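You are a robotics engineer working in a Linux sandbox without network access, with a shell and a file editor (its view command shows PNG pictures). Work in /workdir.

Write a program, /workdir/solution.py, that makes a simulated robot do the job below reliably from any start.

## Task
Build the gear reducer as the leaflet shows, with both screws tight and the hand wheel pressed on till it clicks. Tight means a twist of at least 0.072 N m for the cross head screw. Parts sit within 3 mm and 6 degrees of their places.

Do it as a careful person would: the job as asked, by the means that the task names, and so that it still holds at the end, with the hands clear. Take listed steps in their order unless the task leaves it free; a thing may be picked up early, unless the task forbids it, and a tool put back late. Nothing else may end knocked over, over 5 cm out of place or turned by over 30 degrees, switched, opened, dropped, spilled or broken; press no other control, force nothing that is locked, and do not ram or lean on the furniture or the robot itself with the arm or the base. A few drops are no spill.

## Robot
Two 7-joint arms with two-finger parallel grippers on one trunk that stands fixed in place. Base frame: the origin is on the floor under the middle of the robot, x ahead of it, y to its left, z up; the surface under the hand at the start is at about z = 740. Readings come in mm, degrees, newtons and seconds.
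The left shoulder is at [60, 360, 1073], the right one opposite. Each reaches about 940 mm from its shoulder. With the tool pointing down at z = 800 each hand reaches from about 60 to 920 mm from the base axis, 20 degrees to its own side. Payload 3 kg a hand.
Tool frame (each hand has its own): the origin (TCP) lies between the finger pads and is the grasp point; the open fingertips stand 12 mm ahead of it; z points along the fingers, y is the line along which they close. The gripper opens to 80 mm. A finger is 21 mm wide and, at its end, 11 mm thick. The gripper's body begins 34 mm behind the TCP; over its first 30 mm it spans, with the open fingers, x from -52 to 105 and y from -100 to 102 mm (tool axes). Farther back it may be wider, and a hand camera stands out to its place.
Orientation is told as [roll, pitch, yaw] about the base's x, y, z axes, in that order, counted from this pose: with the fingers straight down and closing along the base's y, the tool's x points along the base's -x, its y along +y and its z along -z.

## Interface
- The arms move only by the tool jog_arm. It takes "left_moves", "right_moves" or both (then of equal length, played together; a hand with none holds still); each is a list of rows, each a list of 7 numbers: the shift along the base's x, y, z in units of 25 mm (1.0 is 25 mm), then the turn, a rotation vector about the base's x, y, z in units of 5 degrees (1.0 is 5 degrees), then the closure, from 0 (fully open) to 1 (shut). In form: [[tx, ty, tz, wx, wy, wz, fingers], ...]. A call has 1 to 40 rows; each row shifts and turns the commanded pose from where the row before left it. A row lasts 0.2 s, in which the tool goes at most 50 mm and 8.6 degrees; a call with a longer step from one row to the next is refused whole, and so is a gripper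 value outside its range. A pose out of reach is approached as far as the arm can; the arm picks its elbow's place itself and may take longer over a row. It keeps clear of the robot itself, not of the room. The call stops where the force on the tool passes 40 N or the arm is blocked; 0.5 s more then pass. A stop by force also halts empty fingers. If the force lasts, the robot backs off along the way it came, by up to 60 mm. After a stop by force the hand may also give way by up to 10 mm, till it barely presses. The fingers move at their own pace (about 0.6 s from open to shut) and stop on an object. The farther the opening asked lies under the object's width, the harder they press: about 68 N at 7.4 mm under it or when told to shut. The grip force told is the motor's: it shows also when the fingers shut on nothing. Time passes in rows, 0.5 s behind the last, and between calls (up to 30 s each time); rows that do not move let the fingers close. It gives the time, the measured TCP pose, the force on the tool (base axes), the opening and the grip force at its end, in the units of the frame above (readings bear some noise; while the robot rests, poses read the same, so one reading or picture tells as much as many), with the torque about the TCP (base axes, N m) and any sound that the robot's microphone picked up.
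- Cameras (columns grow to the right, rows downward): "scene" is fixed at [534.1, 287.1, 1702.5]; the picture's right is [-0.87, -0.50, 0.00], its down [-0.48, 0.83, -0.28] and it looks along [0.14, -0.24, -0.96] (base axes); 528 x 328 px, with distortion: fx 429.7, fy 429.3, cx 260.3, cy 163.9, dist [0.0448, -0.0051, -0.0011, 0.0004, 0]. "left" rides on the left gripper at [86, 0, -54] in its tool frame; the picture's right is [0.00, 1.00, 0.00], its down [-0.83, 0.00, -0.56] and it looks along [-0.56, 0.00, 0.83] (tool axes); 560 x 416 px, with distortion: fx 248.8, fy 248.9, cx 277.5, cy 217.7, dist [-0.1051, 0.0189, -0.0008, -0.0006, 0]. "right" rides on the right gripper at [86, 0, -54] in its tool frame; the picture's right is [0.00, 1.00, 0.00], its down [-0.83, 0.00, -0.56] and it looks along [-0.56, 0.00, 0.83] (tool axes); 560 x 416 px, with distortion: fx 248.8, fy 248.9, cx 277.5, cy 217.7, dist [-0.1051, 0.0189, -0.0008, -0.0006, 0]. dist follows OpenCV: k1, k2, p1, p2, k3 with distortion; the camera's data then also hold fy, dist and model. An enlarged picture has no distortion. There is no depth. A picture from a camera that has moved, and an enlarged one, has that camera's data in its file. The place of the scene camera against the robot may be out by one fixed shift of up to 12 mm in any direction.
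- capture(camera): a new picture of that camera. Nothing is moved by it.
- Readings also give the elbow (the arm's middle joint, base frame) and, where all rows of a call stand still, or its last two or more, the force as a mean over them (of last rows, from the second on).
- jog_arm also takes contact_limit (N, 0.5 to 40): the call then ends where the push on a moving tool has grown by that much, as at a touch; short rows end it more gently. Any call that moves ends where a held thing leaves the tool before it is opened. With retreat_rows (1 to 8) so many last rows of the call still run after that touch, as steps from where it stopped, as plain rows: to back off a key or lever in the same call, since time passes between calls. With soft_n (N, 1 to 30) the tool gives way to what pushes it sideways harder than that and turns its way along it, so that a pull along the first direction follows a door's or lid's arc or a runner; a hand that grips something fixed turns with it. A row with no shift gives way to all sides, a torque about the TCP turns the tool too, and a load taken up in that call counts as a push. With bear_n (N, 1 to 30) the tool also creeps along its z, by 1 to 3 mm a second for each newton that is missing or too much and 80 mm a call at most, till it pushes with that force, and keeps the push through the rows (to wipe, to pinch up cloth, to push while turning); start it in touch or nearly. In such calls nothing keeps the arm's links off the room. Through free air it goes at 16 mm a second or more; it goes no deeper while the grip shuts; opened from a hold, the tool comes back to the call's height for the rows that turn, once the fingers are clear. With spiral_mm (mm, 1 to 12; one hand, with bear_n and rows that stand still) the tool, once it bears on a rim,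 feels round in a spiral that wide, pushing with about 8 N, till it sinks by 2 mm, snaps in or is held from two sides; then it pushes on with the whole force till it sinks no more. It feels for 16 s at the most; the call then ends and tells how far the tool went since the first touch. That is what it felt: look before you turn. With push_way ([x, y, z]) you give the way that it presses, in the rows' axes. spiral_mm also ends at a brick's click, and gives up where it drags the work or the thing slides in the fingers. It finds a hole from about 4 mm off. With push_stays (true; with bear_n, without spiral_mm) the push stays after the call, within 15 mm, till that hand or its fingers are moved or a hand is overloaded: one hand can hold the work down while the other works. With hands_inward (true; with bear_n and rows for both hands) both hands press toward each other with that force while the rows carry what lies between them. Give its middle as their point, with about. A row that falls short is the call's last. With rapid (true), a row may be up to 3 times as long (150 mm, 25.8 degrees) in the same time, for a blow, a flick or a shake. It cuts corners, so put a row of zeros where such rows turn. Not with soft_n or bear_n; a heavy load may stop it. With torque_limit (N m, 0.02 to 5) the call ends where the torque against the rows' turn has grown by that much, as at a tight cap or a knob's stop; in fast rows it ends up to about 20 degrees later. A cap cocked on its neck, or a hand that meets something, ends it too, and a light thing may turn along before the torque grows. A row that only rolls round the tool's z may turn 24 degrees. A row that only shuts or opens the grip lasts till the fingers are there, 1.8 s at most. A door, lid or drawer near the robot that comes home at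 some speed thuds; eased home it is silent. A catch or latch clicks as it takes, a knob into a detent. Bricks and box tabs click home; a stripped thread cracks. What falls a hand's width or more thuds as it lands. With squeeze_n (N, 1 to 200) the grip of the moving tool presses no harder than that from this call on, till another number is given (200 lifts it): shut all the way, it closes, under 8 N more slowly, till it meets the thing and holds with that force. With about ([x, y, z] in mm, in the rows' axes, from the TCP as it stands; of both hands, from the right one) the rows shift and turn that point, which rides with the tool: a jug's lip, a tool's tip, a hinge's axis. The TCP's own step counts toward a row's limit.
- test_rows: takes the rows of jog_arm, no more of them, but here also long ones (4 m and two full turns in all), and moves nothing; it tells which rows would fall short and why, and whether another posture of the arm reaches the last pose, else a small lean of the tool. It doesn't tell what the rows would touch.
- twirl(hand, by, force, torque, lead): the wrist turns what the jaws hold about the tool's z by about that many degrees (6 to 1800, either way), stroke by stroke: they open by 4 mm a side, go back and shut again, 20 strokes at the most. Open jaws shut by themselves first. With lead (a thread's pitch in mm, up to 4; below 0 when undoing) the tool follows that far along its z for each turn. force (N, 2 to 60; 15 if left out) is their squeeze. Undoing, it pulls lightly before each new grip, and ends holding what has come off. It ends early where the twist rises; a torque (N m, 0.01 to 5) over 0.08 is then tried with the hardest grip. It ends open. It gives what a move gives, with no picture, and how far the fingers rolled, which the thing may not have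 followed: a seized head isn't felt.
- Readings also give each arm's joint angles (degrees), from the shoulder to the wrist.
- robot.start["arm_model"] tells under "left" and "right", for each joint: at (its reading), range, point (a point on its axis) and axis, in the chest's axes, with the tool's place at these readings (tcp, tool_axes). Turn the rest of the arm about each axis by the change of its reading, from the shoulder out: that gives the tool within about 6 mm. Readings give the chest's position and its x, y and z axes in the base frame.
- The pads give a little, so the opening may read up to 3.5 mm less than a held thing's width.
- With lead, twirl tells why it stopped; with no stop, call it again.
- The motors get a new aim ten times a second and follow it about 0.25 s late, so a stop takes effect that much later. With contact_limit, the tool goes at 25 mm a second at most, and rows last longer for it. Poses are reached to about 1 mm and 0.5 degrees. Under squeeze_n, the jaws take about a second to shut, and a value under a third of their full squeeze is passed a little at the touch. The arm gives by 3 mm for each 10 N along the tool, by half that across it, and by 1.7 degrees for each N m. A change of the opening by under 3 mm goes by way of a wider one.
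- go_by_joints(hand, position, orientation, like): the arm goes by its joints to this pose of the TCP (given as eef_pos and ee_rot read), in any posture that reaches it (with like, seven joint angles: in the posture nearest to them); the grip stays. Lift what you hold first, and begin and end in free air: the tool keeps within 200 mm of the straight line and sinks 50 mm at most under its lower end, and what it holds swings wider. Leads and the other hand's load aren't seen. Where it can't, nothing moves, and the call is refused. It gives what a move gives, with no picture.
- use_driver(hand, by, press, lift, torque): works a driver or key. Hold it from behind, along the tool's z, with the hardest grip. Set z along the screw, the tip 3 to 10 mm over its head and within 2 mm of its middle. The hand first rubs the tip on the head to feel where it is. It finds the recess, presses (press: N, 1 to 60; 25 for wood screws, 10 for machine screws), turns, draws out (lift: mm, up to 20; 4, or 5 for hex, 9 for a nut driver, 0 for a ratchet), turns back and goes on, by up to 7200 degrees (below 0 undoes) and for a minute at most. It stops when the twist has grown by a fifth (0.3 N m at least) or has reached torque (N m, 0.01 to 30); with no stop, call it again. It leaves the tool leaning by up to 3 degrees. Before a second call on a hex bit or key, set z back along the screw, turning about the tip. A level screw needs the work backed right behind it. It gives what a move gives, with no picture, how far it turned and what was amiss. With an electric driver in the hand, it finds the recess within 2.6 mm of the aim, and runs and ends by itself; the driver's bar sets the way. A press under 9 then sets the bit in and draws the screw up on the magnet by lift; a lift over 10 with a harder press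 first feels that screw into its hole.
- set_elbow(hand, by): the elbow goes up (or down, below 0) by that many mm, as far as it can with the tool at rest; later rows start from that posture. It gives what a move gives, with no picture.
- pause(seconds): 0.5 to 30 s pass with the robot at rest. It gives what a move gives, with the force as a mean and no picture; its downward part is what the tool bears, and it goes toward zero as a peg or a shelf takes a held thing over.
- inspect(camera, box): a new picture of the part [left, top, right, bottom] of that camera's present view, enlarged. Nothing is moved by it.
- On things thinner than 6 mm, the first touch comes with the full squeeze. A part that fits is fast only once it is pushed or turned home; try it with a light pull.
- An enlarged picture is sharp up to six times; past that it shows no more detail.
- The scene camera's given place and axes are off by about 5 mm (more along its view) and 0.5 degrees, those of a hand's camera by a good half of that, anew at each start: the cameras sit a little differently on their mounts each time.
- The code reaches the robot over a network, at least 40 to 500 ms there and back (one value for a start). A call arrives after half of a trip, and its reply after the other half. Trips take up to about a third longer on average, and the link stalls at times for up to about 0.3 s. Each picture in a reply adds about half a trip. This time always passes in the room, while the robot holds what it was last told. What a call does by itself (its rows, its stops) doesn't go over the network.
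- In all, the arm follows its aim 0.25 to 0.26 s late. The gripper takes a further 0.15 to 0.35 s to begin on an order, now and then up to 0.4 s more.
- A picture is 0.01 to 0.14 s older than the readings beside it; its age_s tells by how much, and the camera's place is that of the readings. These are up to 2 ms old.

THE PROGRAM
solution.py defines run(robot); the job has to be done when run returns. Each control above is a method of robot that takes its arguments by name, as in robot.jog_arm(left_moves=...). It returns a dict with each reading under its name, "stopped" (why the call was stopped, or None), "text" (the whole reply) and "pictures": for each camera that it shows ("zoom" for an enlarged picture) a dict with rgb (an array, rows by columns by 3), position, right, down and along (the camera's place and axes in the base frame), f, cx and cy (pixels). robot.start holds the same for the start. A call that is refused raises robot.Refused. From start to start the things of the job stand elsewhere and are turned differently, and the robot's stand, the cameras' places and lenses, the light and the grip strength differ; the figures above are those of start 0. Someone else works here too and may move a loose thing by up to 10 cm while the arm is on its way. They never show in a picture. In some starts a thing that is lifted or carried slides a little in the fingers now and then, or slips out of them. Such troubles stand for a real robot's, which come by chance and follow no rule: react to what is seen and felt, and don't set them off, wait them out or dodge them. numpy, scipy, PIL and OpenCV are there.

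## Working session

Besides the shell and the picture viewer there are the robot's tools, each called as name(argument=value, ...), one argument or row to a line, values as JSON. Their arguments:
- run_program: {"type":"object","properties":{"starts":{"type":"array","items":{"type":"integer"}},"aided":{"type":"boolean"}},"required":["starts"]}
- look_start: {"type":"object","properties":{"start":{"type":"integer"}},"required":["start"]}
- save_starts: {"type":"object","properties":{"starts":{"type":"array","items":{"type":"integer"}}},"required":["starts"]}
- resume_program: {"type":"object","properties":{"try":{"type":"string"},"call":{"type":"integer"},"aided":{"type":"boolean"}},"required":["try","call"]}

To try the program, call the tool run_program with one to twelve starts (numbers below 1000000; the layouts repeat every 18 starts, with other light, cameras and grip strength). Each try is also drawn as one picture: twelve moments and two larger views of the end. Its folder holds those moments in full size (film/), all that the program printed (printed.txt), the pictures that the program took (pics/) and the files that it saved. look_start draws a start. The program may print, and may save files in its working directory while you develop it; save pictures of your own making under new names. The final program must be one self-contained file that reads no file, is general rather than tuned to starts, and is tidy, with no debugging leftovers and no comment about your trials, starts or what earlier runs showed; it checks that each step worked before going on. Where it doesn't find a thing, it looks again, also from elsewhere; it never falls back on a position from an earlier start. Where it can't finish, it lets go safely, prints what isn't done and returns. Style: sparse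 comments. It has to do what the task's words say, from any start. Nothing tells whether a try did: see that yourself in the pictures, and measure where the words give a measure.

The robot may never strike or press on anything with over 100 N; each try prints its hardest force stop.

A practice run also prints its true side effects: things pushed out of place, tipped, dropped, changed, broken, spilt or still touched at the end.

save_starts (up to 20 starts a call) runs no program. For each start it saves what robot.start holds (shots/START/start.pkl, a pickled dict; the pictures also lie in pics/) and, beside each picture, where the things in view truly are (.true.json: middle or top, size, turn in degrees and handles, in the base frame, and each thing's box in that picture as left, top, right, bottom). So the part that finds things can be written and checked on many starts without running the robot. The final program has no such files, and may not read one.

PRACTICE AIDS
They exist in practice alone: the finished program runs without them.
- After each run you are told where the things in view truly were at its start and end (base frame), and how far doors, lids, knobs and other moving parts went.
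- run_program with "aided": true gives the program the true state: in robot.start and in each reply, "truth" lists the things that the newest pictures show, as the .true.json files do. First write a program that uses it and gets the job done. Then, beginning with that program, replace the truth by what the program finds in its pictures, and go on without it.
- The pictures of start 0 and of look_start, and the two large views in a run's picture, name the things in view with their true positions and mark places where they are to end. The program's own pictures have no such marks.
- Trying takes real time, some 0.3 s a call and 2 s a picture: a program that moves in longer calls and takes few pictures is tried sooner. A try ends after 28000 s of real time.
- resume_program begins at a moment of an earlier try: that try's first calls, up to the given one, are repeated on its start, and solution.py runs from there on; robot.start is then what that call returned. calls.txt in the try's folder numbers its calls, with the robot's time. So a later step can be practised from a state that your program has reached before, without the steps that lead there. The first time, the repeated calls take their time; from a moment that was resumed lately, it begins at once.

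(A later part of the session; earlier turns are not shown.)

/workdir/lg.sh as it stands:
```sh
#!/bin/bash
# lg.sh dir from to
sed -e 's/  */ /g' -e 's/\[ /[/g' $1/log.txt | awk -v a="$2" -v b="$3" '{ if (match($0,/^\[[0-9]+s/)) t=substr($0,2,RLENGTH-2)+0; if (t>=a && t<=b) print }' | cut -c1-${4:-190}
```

run_program(
  starts=[300,301,302,303,304,305],
  aided=true,
)

```text
start 300: the program ran to its end; ended at 990 s after 465 calls; force stops 0; side effects: none; picture: runs/035_start300/film.png
truly, at the start (base frame, mm): reducer base middle [687.0, 42.0, 769.0], turned -96.0 degrees; flanged bush middle [769.0, 176.0, 748.0], turned -77.0 degrees; input shaft middle [890.0, 389.0, 783.0], turned -123.0 degrees; flanged bush middle [829.0, 149.0, 748.0], turned -102.0 degrees; short shaft middle [867.0, 353.0, 774.0], turned -123.0 degrees; flanged bush middle [727.0, 230.0, 748.0], turned -124.0 degrees; short shaft middle [843.0, 317.0, 774.0], turned -123.0 degrees; pinion gear middle [609.0, 234.0, 757.0], turned -111.0 degrees; double gear middle [635.0, 327.0, 757.0], turned -90.0 degrees; gear spacer middle [650.0, -150.0, 747.0], turned -58.0 degrees; output gear middle [656.0, -244.0, 751.0], turned -78.0 degrees; bearing bridge middle [839.0, -5.0, 758.0], turned -87.0 degrees; cross head screw middle [820.0, 281.0, 757.0], turned -123.0 degrees; cross head screw middle [797.0, 245.0, 757.0], turned -123.0 degrees; hand wheel middle [733.0, -136.0, 749.0], turned -67.0 degrees; cross screwdriver middle [818.0, -202.0, 755.0], turned -2.0 degrees
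truly, at the end (base frame, mm): reducer base middle [684.0, 45.0, 769.0], turned -96.0 degrees; flanged bush middle [689.0, 91.0, 754.0], turned -87.0 degrees; input shaft middle [689.0, 91.0, 789.0], turned -98.0 degrees; flanged bush middle [685.0, 51.0, 754.0], turned -77.0 degrees; short shaft middle [685.0, 51.0, 780.0], turned -81.0 degrees; flanged bush middle [681.0, 10.0, 754.0], turned 175.0 degrees; short shaft middle [681.0, 10.0, 780.0], turned 146.0 degrees; pinion gear middle [689.0, 91.0, 779.0], turned -158.0 degrees; double gear middle [685.0, 51.0, 779.0], turned -145.0 degrees; gear spacer middle [680.0, 11.0, 768.0], turned -58.0 degrees; output gear middle [681.0, 10.0, 786.0], turned -29.0 degrees; bearing bridge middle [685.0, 45.0, 803.0], turned -96.0 degrees; cross head screw middle [692.0, 124.0, 803.0], turned 170.0 degrees; cross head screw middle [676.0, -35.0, 803.0], turned 156.0 degrees; hand wheel middle [689.0, 90.0, 823.0], turned -51.0 degrees
[158s] Trying again: the bush is not where it was.
[984s] The reducer is built.

start 301: the program ran to its end; ended at 1049 s after 446 calls; force stops 0; side effects: none; picture: runs/035_start301/film.png
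truly, at the start (base frame, mm): reducer base middle [672.0, 36.0, 769.0], turned -87.0 degrees; flanged bush middle [725.0, 216.0, 748.0], turned -126.0 degrees; input shaft middle [859.0, 383.0, 783.0], turned -90.0 degrees; flanged bush middle [752.0, 147.0, 748.0], turned -57.0 degrees; short shaft middle [858.0, 340.0, 774.0], turned -90.0 degrees; flanged bush middle [729.0, 363.0, 748.0], turned -119.0 degrees; short shaft middle [858.0, 297.0, 774.0], turned -90.0 degrees; pinion gear middle [579.0, 145.0, 757.0], turned -88.0 degrees; double gear middle [668.0, 291.0, 757.0], turned -86.0 degrees; gear spacer middle [590.0, -45.0, 747.0], turned -92.0 degrees; output gear middle [687.0, -245.0, 751.0], turned -101.0 degrees; bearing bridge middle [794.0, 8.0, 758.0], turned -66.0 degrees; cross head screw middle [858.0, 254.0, 757.0], turned -90.0 degrees; cross head screw middle [858.0, 211.0, 757.0], turned -90.0 degrees; hand wheel middle [830.0, -148.0, 749.0], turned -64.0 degrees; cross screwdriver middle [782.0, -330.0, 755.0], turned -11.0 degrees
truly, at the end (base frame, mm): reducer base middle [671.0, 38.0, 769.0], turned -89.0 degrees; flanged bush middle [671.0, 44.0, 754.0], turned -147.0 degrees; input shaft middle [671.0, 84.0, 789.0], turned -87.0 degrees; flanged bush middle [671.0, 84.0, 754.0], turned -87.0 degrees; short shaft middle [671.0, 44.0, 780.0], turned -87.0 degrees; flanged bush middle [672.0, 3.0, 754.0], turned -155.0 degrees; short shaft middle [672.0, 3.0, 780.0], turned -155.0 degrees; pinion gear middle [671.0, 84.0, 780.0], turned -85.0 degrees; double gear middle [671.0, 44.0, 779.0], turned -147.0 degrees; gear spacer middle [672.0, 3.0, 768.0], turned -90.0 degrees; output gear middle [672.0, 3.0, 786.0], turned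 -154.0 degrees; bearing bridge middle [672.0, 37.0, 803.0], turned -89.0 degrees; cross head screw middle [670.0, 118.0, 803.0], turned -168.0 degrees; cross head screw middle [673.0, -42.0, 803.0], turned -152.0 degrees; hand wheel middle [671.0, 83.0, 823.0], turned -43.0 degrees; cross screwdriver middle [782.0, -330.0, 755.0], turned -11.0 degrees
[1042s] The reducer is built.

start 302: the program crashed; ended at 694 s after 142 calls; force stops 0; side effects: none; picture: runs/035_start302/film.png
truly, at the start (base frame, mm): reducer base middle [688.0, 63.0, 769.0], turned -57.0 degrees; flanged bush middle [702.0, 224.0, 748.0], turned -93.0 degrees; input shaft middle [896.0, 336.0, 783.0], turned -119.0 degrees; flanged bush middle [712.0, 269.0, 748.0], turned -92.0 degrees; short shaft middle [875.0, 299.0, 774.0], turned -119.0 degrees; flanged bush middle [682.0, 369.0, 748.0], turned -61.0 degrees; short shaft middle [854.0, 262.0, 774.0], turned -119.0 degrees; pinion gear middle [575.0, 174.0, 757.0], turned -65.0 degrees; double gear middle [602.0, 301.0, 757.0], turned -73.0 degrees; gear spacer middle [694.0, -96.0, 747.0], turned -119.0 degrees; output gear middle [626.0, -216.0, 751.0], turned -59.0 degrees; bearing bridge middle [852.0, 17.0, 758.0], turned -102.0 degrees; hand wheel middle [705.0, -141.0, 749.0], turned -94.0 degrees; cross screwdriver middle [798.0, -316.0, 755.0], turned 14.0 degrees
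truly, at the end (base frame, mm): reducer base middle [688.0, 63.0, 769.0], turned -57.0 degrees; flanged bush middle [702.0, 224.0, 748.0], turned -93.0 degrees; input shaft middle [896.0, 336.0, 783.0], turned -119.0 degrees; flanged bush middle [712.0, 269.0, 748.0], turned -92.0 degrees; short shaft middle [875.0, 299.0, 774.0], turned -119.0 degrees; flanged bush middle [682.0, 369.0, 748.0], turned -61.0 degrees; short shaft middle [854.0, 262.0, 774.0], turned -119.0 degrees; pinion gear middle [575.0, 174.0, 757.0], turned -65.0 degrees; double gear middle [602.0, 301.0, 757.0], turned -73.0 degrees; gear spacer middle [694.0, -96.0, 747.0], turned -119.0 degrees; output gear middle [626.0, -216.0, 751.0], turned -59.0 degrees; bearing bridge middle [846.0, 10.0, 758.0], turned -97.0 degrees; cross head screw middle [832.0, 224.0, 757.0], turned -119.0 degrees; cross head screw middle [811.0, 187.0, 757.0], turned -119.0 degrees; hand wheel middle [705.0, -141.0, 749.0], turned -94.0 degrees; cross screwdriver middle [798.0, -316.0, 755.0], turned 14.0 degrees
[96s] SLIP bridge [826.1, -94.7, 888.0]
[96s] Trying again: the bridge slipped out of the fingers.
Traceback (most recent call last):
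  File "solution.py", line 2021, in run
    _run(Spy(robot))
    ~~~~^^^^^^^^^^^^
  File "solution.py", line 1914, in run
    job.persist(*steps[0][1:])
    ~~~~~~~~~~~^^^^^^^^^^^^^^^
  File "solution.py", line 1606, in persist
    return action(*arguments)
  File "solution.py", line 1625, in make_room
    self.eyes.find(part)
    ~~~~~~~~~~~~~~^^^^^^
  File "solution.py", line 1371, in find
    if not thing.known and (thing.seat is None or not self.seek(thing)):
                                                      ~~~~~~~~~^^^^^^^
  File "solution.py", line 1391, in seek
    if self.examine(part, point):
       ~~~~~~~~~~~~^^^^^^^^^^^^^
  File "solution.py", line 1432, in examine
    views = self.two_views(middle, kind.size + 20, middle[2] + kind.size / 2 + 30, 35)
  File "solution.py", line 1404, in two_views
    costs = arm.strain(poses) + lifts / 20 + backs / 60
            ~~~~~~~~~~^^^^^^^
  File "solution.py", line 765, in strain
    spare, wound, wrist = self.spare_reach(pose), np.abs(self.twist(pose) + 47), self.wrist(pose)
                          ~~~~~~~~~~~~~~~~^^^^^^
  File "solution.py", line 760, in spare_reach
    return 719 - np.linalg.norm(self.wrist(pose) - self.shoulder, axis=-1)
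                                ~~~~~~~~~~^^^^^^
  File "solution.py", line 755, in wrist
    axis = pose[..., :3, 2]
           ~~~~^^^^^^^^^^^^
IndexError: too many indices for array: array is 1-dimensional, but 2 were indexed

start 303: the program ran to its end; ended at 1065 s after 455 calls; force stops 0; side effects: none; picture: runs/035_start303/film.png
truly, at the start (base frame, mm): reducer base middle [661.0, 57.0, 769.0], turned -111.0 degrees; flanged bush middle [749.0, 192.0, 748.0], turned -95.0 degrees; input shaft middle [811.0, 357.0, 783.0], turned -60.0 degrees; flanged bush middle [683.0, 250.0, 748.0], turned -85.0 degrees; short shaft middle [833.0, 320.0, 774.0], turned -60.0 degrees; flanged bush middle [704.0, 208.0, 748.0], turned -80.0 degrees; short shaft middle [854.0, 283.0, 774.0], turned -60.0 degrees; pinion gear middle [613.0, 256.0, 757.0], turned -54.0 degrees; double gear middle [661.0, 333.0, 757.0], turned -113.0 degrees; gear spacer middle [659.0, -112.0, 747.0], turned -67.0 degrees; output gear middle [664.0, -194.0, 751.0], turned -128.0 degrees; bearing bridge middle [840.0, 61.0, 758.0], turned -90.0 degrees; hand wheel middle [761.0, -91.0, 749.0], turned -78.0 degrees; cross screwdriver middle [720.0, -329.0, 755.0], turned 20.0 degrees; bridge rest middle [840.0, 61.0, 747.0], turned -90.0 degrees; shaft holder middle [854.0, 284.0, 748.0], turned -60.0 degrees
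truly, at the end (base frame, mm): reducer base middle [661.0, 57.0, 769.0], turned -111.0 degrees; flanged bush middle [677.0, 100.0, 754.0], turned -86.0 degrees; input shaft middle [677.0, 100.0, 789.0], turned -57.0 degrees; flanged bush middle [649.0, 25.0, 754.0], turned -85.0 degrees; short shaft middle [663.0, 63.0, 780.0], turned -90.0 degrees; flanged bush middle [663.0, 63.0, 754.0], turned -90.0 degrees; short shaft middle [649.0, 25.0, 780.0], turned -111.0 degrees; pinion gear middle [677.0, 100.0, 780.0], turned -57.0 degrees; double gear middle [663.0, 63.0, 779.0], turned -153.0 degrees; gear spacer middle [649.0, 25.0, 768.0], turned -55.0 degrees; output gear middle [649.0, 25.0, 786.0], turned -46.0 degrees; bearing bridge middle [661.0, 57.0, 803.0], turned -111.0 degrees; cross head screw middle [689.0, 132.0, 803.0], turned -151.0 degrees; cross head screw middle [633.0, -18.0, 803.0], turned -128.0 degrees; hand wheel middle [677.0, 100.0, 823.0], turned -58.0 degrees; cross screwdriver middle [720.0, -329.0, 755.0], turned 20.0 degrees
[1058s] The reducer is built.

start 304: the program ran to its end; ended at 4494 s after 1211 calls; force stops 0; side effects: none; picture: runs/035_start304/film.png
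truly, at the start (base frame, mm): reducer base middle [710.0, 43.0, 769.0], turned -80.0 degrees; flanged bush middle [618.0, 138.0, 748.0], turned -127.0 degrees; input shaft middle [792.0, 375.0, 783.0], turned -69.0 degrees; flanged bush middle [692.0, 306.0, 748.0], turned -107.0 degrees; short shaft middle [808.0, 335.0, 774.0], turned -69.0 degrees; flanged bush middle [716.0, 235.0, 748.0], turned -56.0 degrees; short shaft middle [824.0, 295.0, 774.0], turned -69.0 degrees; pinion gear middle [567.0, 222.0, 757.0], turned -94.0 degrees; double gear middle [626.0, 306.0, 757.0], turned -121.0 degrees; gear spacer middle [784.0, 9.0, 747.0], turned -102.0 degrees; output gear middle [589.0, -119.0, 751.0], turned -121.0 degrees; bearing bridge middle [866.0, -2.0, 758.0], turned -107.0 degrees; hand wheel middle [721.0, -195.0, 749.0], turned -104.0 degrees; cross screwdriver middle [665.0, -330.0, 755.0], turned 16.0 degrees; shaft holder middle [823.0, 296.0, 748.0], turned -69.0 degrees
truly, at the end (base frame, mm): reducer base middle [710.0, 44.0, 769.0], turned -80.0 degrees; flanged bush middle [702.0, 89.0, 754.0], turned -149.0 degrees; input shaft middle [702.0, 90.0, 789.0], turned -96.0 degrees; flanged bush middle [715.0, 10.0, 754.0], turned -168.0 degrees; short shaft middle [709.0, 50.0, 780.0], turned -81.0 degrees; short shaft middle [715.0, 10.0, 780.0], turned -77.0 degrees; pinion gear middle [702.0, 89.0, 779.0], turned -97.0 degrees; double gear middle [709.0, 50.0, 779.0], turned -140.0 degrees; gear spacer middle [715.0, 10.0, 768.0], turned -51.0 degrees; output gear middle [715.0, 10.0, 786.0], turned -76.0 degrees; bearing bridge middle [710.0, 44.0, 803.0], turned -81.0 degrees; cross head screw middle [696.0, 123.0, 806.0], turned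 -100.0 degrees; cross head screw middle [789.0, 109.0, 743.0], turned -112.0 degrees; hand wheel middle [721.0, -195.0, 749.0], turned -104.0 degrees; cross screwdriver middle [665.0, -330.0, 755.0], turned 16.0 degrees
[152s] Trying again: the bush slipped out of the fingers.
[153s] SLIP bush [708.2, 49.8, 786.2]
[153s] Trying again: the left hand did not get where it was sent.
[601s] SLIP screw [735.0, -8.9, 843.0]
[601s] Trying again: the screw slipped out of the fingers.
[657s] Trying again: the screw is not where it was.
[1007s] Trying again: the screw is nowhere to be seen.
[1462s] Trying again: the screw is nowhere to be seen.
[1953s] Trying again: the screw is nowhere to be seen.
[1991s] Trying again: there is no way to take the screw.
[2027s] Trying again: there is no way to take the screw.
[2641s] Trying again: the screw is nowhere to be seen.
[2687s] Trying again: the screw is not where it was.
[2738s] Trying again: the screw is not where it was.
[3246s] Trying again: the screw is nowhere to be seen.
[3292s] Trying again: the screw is not where it was.
[3873s] Trying again: the screw is nowhere to be seen.
[4470s] Stopped, since the screw is nowhere to be seen. Not done: fitting the screw, starting the first screw, tightening the second screw, tightening the first screw, pressing on the hand wheel.

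start 305: the program ran to its end; ended at 1028 s after 498 calls; force stops 0; side effects: none; picture: runs/035_start305/film.png
truly, at the start (base frame, mm): reducer base middle [702.0, 72.0, 769.0], turned -63.0 degrees; flanged bush middle [723.0, 217.0, 748.0], turned -120.0 degrees; input shaft middle [814.0, 393.0, 783.0], turned -87.0 degrees; flanged bush middle [813.0, 166.0, 748.0], turned -94.0 degrees; short shaft middle [816.0, 350.0, 774.0], turned -87.0 degrees; flanged bush middle [728.0, 327.0, 748.0], turned -122.0 degrees; short shaft middle [818.0, 307.0, 774.0], turned -87.0 degrees; pinion gear middle [576.0, 139.0, 757.0], turned -125.0 degrees; double gear middle [605.0, 299.0, 757.0], turned -111.0 degrees; gear spacer middle [697.0, -92.0, 747.0], turned -75.0 degrees; output gear middle [661.0, -194.0, 751.0], turned -99.0 degrees; bearing bridge middle [820.0, 22.0, 758.0], turned -92.0 degrees; cross head screw middle [821.0, 264.0, 757.0], turned -87.0 degrees; cross head screw middle [823.0, 221.0, 757.0], turned -87.0 degrees; hand wheel middle [753.0, -114.0, 749.0], turned -123.0 degrees; cross screwdriver middle [711.0, -305.0, 755.0], turned -23.0 degrees
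truly, at the end (base frame, mm): reducer base middle [705.0, 72.0, 769.0], turned -65.0 degrees; input shaft middle [685.0, 113.0, 789.0], turned -126.0 degrees; flanged bush middle [685.0, 113.0, 754.0], turned -95.0 degrees; short shaft middle [703.0, 77.0, 780.0], turned -125.0 degrees; flanged bush middle [720.0, 41.0, 754.0], turned -176.0 degrees; short shaft middle [720.0, 40.0, 780.0], turned -117.0 degrees; pinion gear middle [686.0, 113.0, 779.0], turned 174.0 degrees; double gear middle [703.0, 77.0, 779.0], turned -125.0 degrees; gear spacer middle [720.0, 41.0, 768.0], turned -67.0 degrees; output gear middle [720.0, 40.0, 786.0], turned -59.0 degrees; bearing bridge middle [706.0, 72.0, 803.0], turned -65.0 degrees; cross head screw middle [671.0, 144.0, 803.0], turned -135.0 degrees; cross head screw middle [740.0, -1.0, 803.0], turned -144.0 degrees; hand wheel middle [685.0, 114.0, 823.0], turned -106.0 degrees; cross screwdriver middle [711.0, -305.0, 755.0], turned -23.0 degrees
[314s] Trying again: the fingers missed the pinion.
[913s] Trying again: the fingers have no proper hold of the screw.
[948s] Trying again: the fingers have no proper hold of the screw.
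[1022s] The reducer is built.
```

```bash
cd /workdir; grep -v "suspect\|<jog" runs/035_start302/log.txt | tail -n +14 | cut -c1-210 | head -70
```

```text
[14s #20] n012 identify spacer 0.58 0.86 [693.69 -96.74 738.51] 0.14
[36s #23] n013 identify bush 0.29 0.19 [ 787.38 -314.97  740.28] 0.00
[36s #24] n014 identify bush 0.28 0.19 [ 707.06 -332.11  739.77] 0.01
[45s #28] n015 identify double gear 0.52 0.66 [602.48 301.39 740.51] 92.73
[45s #29] n016 identify bush 0.67 0.82 [682.32 368.95 740.01] 0.02
[45s #29]  ===== making room for the spacer
[45s #29]  ===== making room for the double gear
[45s #29]  ===== making room for the pinion
[45s #29]  ===== making room for the output gear
[45s #29]  ===== making room for the bridge
[82s #32] n017 locate bridge 0.89 [-0.64  3.53 -0.06 -0.03  0.05  0.07]
[84s #33]  pick bridge right 77.66 [23.41 -5.08  0.  ] 6.80 [-73.08   0.    40.04] 4.00 0.05
[90s #36]  gripped 25.60 [-0.3  0.5  0.4] 0.06
[91s #38] n018 in hand bridge 0.95 [ 1.75 -1.37  0.24  0.41  0.01  0.99]
[91s #38]  set down 12.21 [ 680.12 -424.17  744.71] 3.00
      at [826.1, -94.7, 888.0] [-0.5, -23.1, 80.8] F [0.0, -2.9, 1.0] T [0.17, 0.04, 0.0] 0.2
!!!!! Trying again: the bridge slipped out of the fingers.
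[107s #46]  made out bridge []
[107s #46] n019 examine 0 bridge - [826.1 -94.7 755. ]
[107s #46] n020 examine 0 bridge - [826.1 -94.7 755. ]
      truth []
[135s #50]  made out bridge []
[135s #50] n021 examine 1 bridge - [843.97 -67.29 755.  ]
[135s #50] n022 examine 1 bridge - [843.97 -67.29 755.  ]
      truth []
[164s #54]  made out bridge [(1.29, 0.32, 42), (0.94, 0.3, 139)]
[164s #54] n023 examine 2 bridge 0.32 [1009.45  -53.01  746.61] 41.57
[164s #54] n024 examine 2 bridge 0.32 [1009.45  -53.01  746.61] 41.57
      truth []
[164s #54]  made out bridge []
      truth []
[198s #58]  made out bridge [(1.45, 0.43, 143), (1.15, 0.39, 146)]
[198s #58] n025 examine 4 bridge 0.43 [1003.34  -61.59  742.84] 143.22
[198s #58] n026 examine 4 bridge 0.43 [1003.34  -61.59  742.84] 143.22
      truth []
[215s #65]  made out bridge []
[215s #65] n027 examine 5 bridge - [731.5   -5.46 755.  ]
[215s #65] n028 examine 5 bridge - [731.5   -5.46 755.  ]
      truth []
[256s #70]  made out bridge []
[256s #70] n029 examine 6 bridge - [702.25  39.93 755.  ]
[256s #70] n030 examine 6 bridge - [702.25  39.93 755.  ]
      truth []
[291s #74]  made out bridge []
[291s #74] n031 examine 7 bridge - [673.01  85.33 755.  ]
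[291s #74] n032 examine 7 bridge - [673.01  85.33 755.  ]
      truth []
[325s #78]  made out bridge []
[325s #78] n033 examine 8 bridge - [643.77 130.72 755.  ]
[325s #78] n034 examine 8 bridge - [643.77 130.72 755.  ]
      truth []
[368s #85]  made out bridge [(1.37, 0.33, 39), (1.35, 0.33, 138), (1.14, 0.3, 42)]
[368s #85] n035 examine 9 bridge 0.33 [998.   -39.01 759.24] 39.40
[368s #85] n036 examine 9 bridge 0.33 [998.   -39.01 759.24] 39.40
      truth []
[368s #85]  made out bridge []
      truth []
[403s #89]  made out bridge [(1.5, 0.33, 128)]
[403s #89] n037 examine 11 bridge 0.33 [998.   -63.2  752.97] 128.26
[403s #89] n038 examine 11 bridge 0.33 [998.   -63.2  752.97] 128.26
      truth []
[403s #89]  made out bridge []
      truth []
[425s #97]  made out bridge []
[425s #97] n039 examine 13 bridge - [813.8  192.13 755.  ]
[425s #97] n040 examine 13 bridge - [813.8  192.13 755.  ]
      truth []
[460s #101]  made out bridge []
[460s #101] n041 examine 14 bridge - [840.29 239.19 755.  ]
[460s #101] n042 examine 14 bridge - [840.29 239.19 755.  ]
```

```bash
cd /workdir; ./lg.sh runs/035_start304 590 760 200 | head -70; ./lg.sh runs/035_start305 880 960 220
```

```text
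[590s #278] pick screw left -8.58 [-1.2 -7.73 0. ] 17.38 [0. 0. 9.] 14.00 0.19
[595s #281] gripped 7.50 [-0.8 0.2 -0.5] -0.41
 <jog_arm #283> stopped in row 15 (left hand): the held thing left the tool; the commanded pose is now the measured one
 at [735.0, -8.9, 843.0] [0.2, -7.8, -28.3] F [-1.5, -3.3, -0.3] T [0.17, -0.1, 0.03] 0.0
!!!!! Trying again: the screw slipped out of the fingers.
[611s #287] suspect screw 2.03 0.68 0.00 1.00 [680.56 11.09 742.25]
[611s #287] suspect screw 3.15 0.16 1.00 0.00 [690.66 114.8 742.25]
[611s #287] suspect screw 1.56 0.84 0.99 0.00 [695.64 131.09 742.25]
[611s #287] suspect screw 2.95 6.37 0.99 0.00 [711.92 -31.33 742.25]
[611s #287] suspect screw 2.07 1.67 0.52 0.92 [743.45 -311.02 742.25]
[611s #287] suspect screw 0.96 0.80 0.72 1.00 [788.47 109.73 742.25]
[623s #292] made out screw [(1.52, 0.43, 164), (1.21, 0.33, 71), (1.09, 0.31, 149), (0.83, 0.36, 42)]
[623s #292] n096 examine 1 screw 0.43 [786.12 110.86 745.92] 164.02
[623s #292] n097 examine 1 screw 0.43 [786.12 110.86 745.92] 164.02
 truth [([789.0, 109.0, 743.0], -112.0, 78)]
[643s #296] made out screw [(1.54, 0.44, 153)]
[643s #296] n098 examine 2 screw 0.44 [785.43 110.84 746.97] 153.47
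[643s #296] n099 examine 2 screw 0.44 [785.43 110.84 746.97] 153.47
 truth [([789.0, 109.0, 743.0], -112.0, 78)]
[657s #298] n100 locate screw 0.31 [3.16 -6.99 -0.14 2.07 -1.27 4.07]
!!!!! Trying again: the screw is not where it was.
[667s #301] suspect screw 2.13 2.36 0.98 0.00 [689.15 124.72 742.25]
[667s #301] suspect screw 1.88 1.54 0.98 0.00 [709.46 -39.58 742.25]
[667s #301] suspect screw 0.22 1.03 0.88 1.00 [788.12 108.09 742.25]
[667s #301] suspect screw 2.54 0.45 0.97 0.00 [1033.64 226.69 742.25]
[672s #305] made out screw [(1.42, 0.41, 170), (1.2, 0.34, 150), (1.18, 0.33, 141), (1.15, 0.31, 83)]
[672s #305] n101 examine 3 screw 0.41 [786.79 112.16 748.47] 170.18
[672s #305] n102 examine 3 screw 0.41 [786.79 112.16 748.47] 170.18
 truth [([789.0, 109.0, 743.0], -112.0, 78)]
[690s #309] made out screw [(1.31, 0.38, 157)]
[690s #309] n103 examine 4 screw 0.38 [786.86 112.55 746.63] 156.82
[690s #309] n104 examine 4 screw 0.38 [786.86 112.55 746.63] 156.82
 truth [([789.0, 109.0, 743.0], -112.0, 78)]
[700s #313] made out screw [(1.38, 0.4, 143), (1.14, 0.33, 157)]
[700s #313] n105 examine 5 screw 0.40 [782.08 114.13 750.8 ] 142.92
[700s #313] n106 examine 5 screw 0.40 [782.08 114.13 750.8 ] 142.92
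 truth [([789.0, 109.0, 743.0], -112.0, 78)]
[709s #317] made out screw []
[709s #317] n107 examine 6 screw - [786.44 110.61 751.83]
[709s #317] n108 examine 6 screw - [786.44 110.61 751.83]
 truth [([789.0, 109.0, 743.0], -112.0, 78)]
[723s #322] made out screw []
[723s #322] n109 examine 7 screw - [709.46 -39.58 755. ]
[723s #322] n110 examine 7 screw - [709.46 -39.58 755. ]
 truth []
[751s #327] made out screw []
[751s #327] n111 examine 8 screw - [689.15 124.72 755. ]
[751s #327] n112 examine 8 screw - [689.15 124.72 755. ]
 truth [([696.0, 123.0, 806.0], -100.0, 0)]
[880s #417] n109 base 0.79 [0.22 0.6 -1.82 -0.01 0.33 0.19]
 <jog_arm #420> stopped in row 6 (left hand): the force on the tool changed by as much as was asked; the commanded pose now lies on the row's line, as far along as the tool got
 at [663.2, 143.7, 819.2] [0.3, -0.1, 55.3] F [-0.1, -0.5, -0.3] T [0.03, -0.01, -0.01] 15.5
[897s #424] stroke long 6.60 240.00 [-0.02 0. 0.01] [-3.3 3.8 0.7] [-0.8 -0.5 2.3]
 <jog_arm #428> stopped in row 3 (left hand): the force on the tool changed by as much as was asked; the commanded pose now lies on the row's line, as far along as the tool got
 at [663.4, 144.1, 823.3] [-0.2, 0.0, 55.2] F [-0.3, 0.1, -0.1] T [0.01, 0.01, 0.04] 14.8
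[913s #433] n110 base 0.81 [1.04 0.41 0.66 0.11 0.33 -1.37]
[913s #433] n111 lift screw 0.89 0.00 [-0.09 0.1 0.07 -0.54 0.07 0.12]
 truth reducer base [701.0, 74.0, 769.0] foot/top [740.0, 799.0] yaw -63.0 tilt 0
 truth cross head screw [665.0, 145.0, 804.0] foot/top [796.0, 812.0] yaw 139.0 tilt 0
!!!!! Trying again: the fingers have no proper hold of the screw.
[915s #435] n112 base 0.82 [0.13 1.46 -0.47 0.13 0.06 -0.29]
 <jog_arm #438> stopped in row 6 (left hand): the force on the tool changed by as much as was asked; the commanded pose now lies on the row's line, as far along as the tool got
 at [666.2, 145.9, 819.1] [0.2, 0.2, 55.7] F [0.5, 0.3, 0.4] T [0.02, 0.02, 0.0] 14.9
[932s #442] stroke long 7.60 240.00 [-0.05 0.07 -0.03] [-3.3 2.5 2. ] [-0.3 0. 2.7]
 <jog_arm #446> stopped in row 4 (left hand): the force on the tool changed by as much as was asked; the commanded pose now lies on the row's line, as far along as the tool got
 at [666.6, 144.8, 823.6] [0.0, -0.1, 55.6] F [0.2, 0.2, 0.3] T [0.0, -0.02, -0.04] 15.8
[948s #451] n113 base 0.83 [0.75 1.06 -0.49 0.17 0.24 -1.33]
[948s #451] n114 lift screw 0.89 0.00 [-0.09 0.14 -0.48 -0.63 0.02 0.09]
 truth reducer base [702.0, 75.0, 769.0] foot/top [740.0, 799.0] yaw -65.0 tilt 0
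 truth cross head screw [668.0, 148.0, 803.0] foot/top [795.0, 811.0] yaw -99.0 tilt 0
!!!!! Trying again: the fingers have no proper hold of the screw.
[950s #453] n115 base 0.83 [-0.04 0.24 -0.71 0.06 0.27 0.15]
 <jog_arm #456> stopped in row 6 (left hand): the force on the tool changed by as much as was asked; the commanded pose now lies on the row's line, as far along as the tool got
 at [669.9, 148.4, 818.9] [0.3, -0.1, 56.2] F [0.0, -0.4, 0.3] T [0.0, -0.01, 0.03] 15.1
 <jog_arm #460> stopped in row 5 (left hand): the torque grew by the amount asked; the commanded pose is now the measured one
 at [669.8, 148.5, 819.5] [0.1, -0.2, 24.7] F [-1.4, 1.3, 1.1] T [0.0, -0.08, -0.06] 7.3
```

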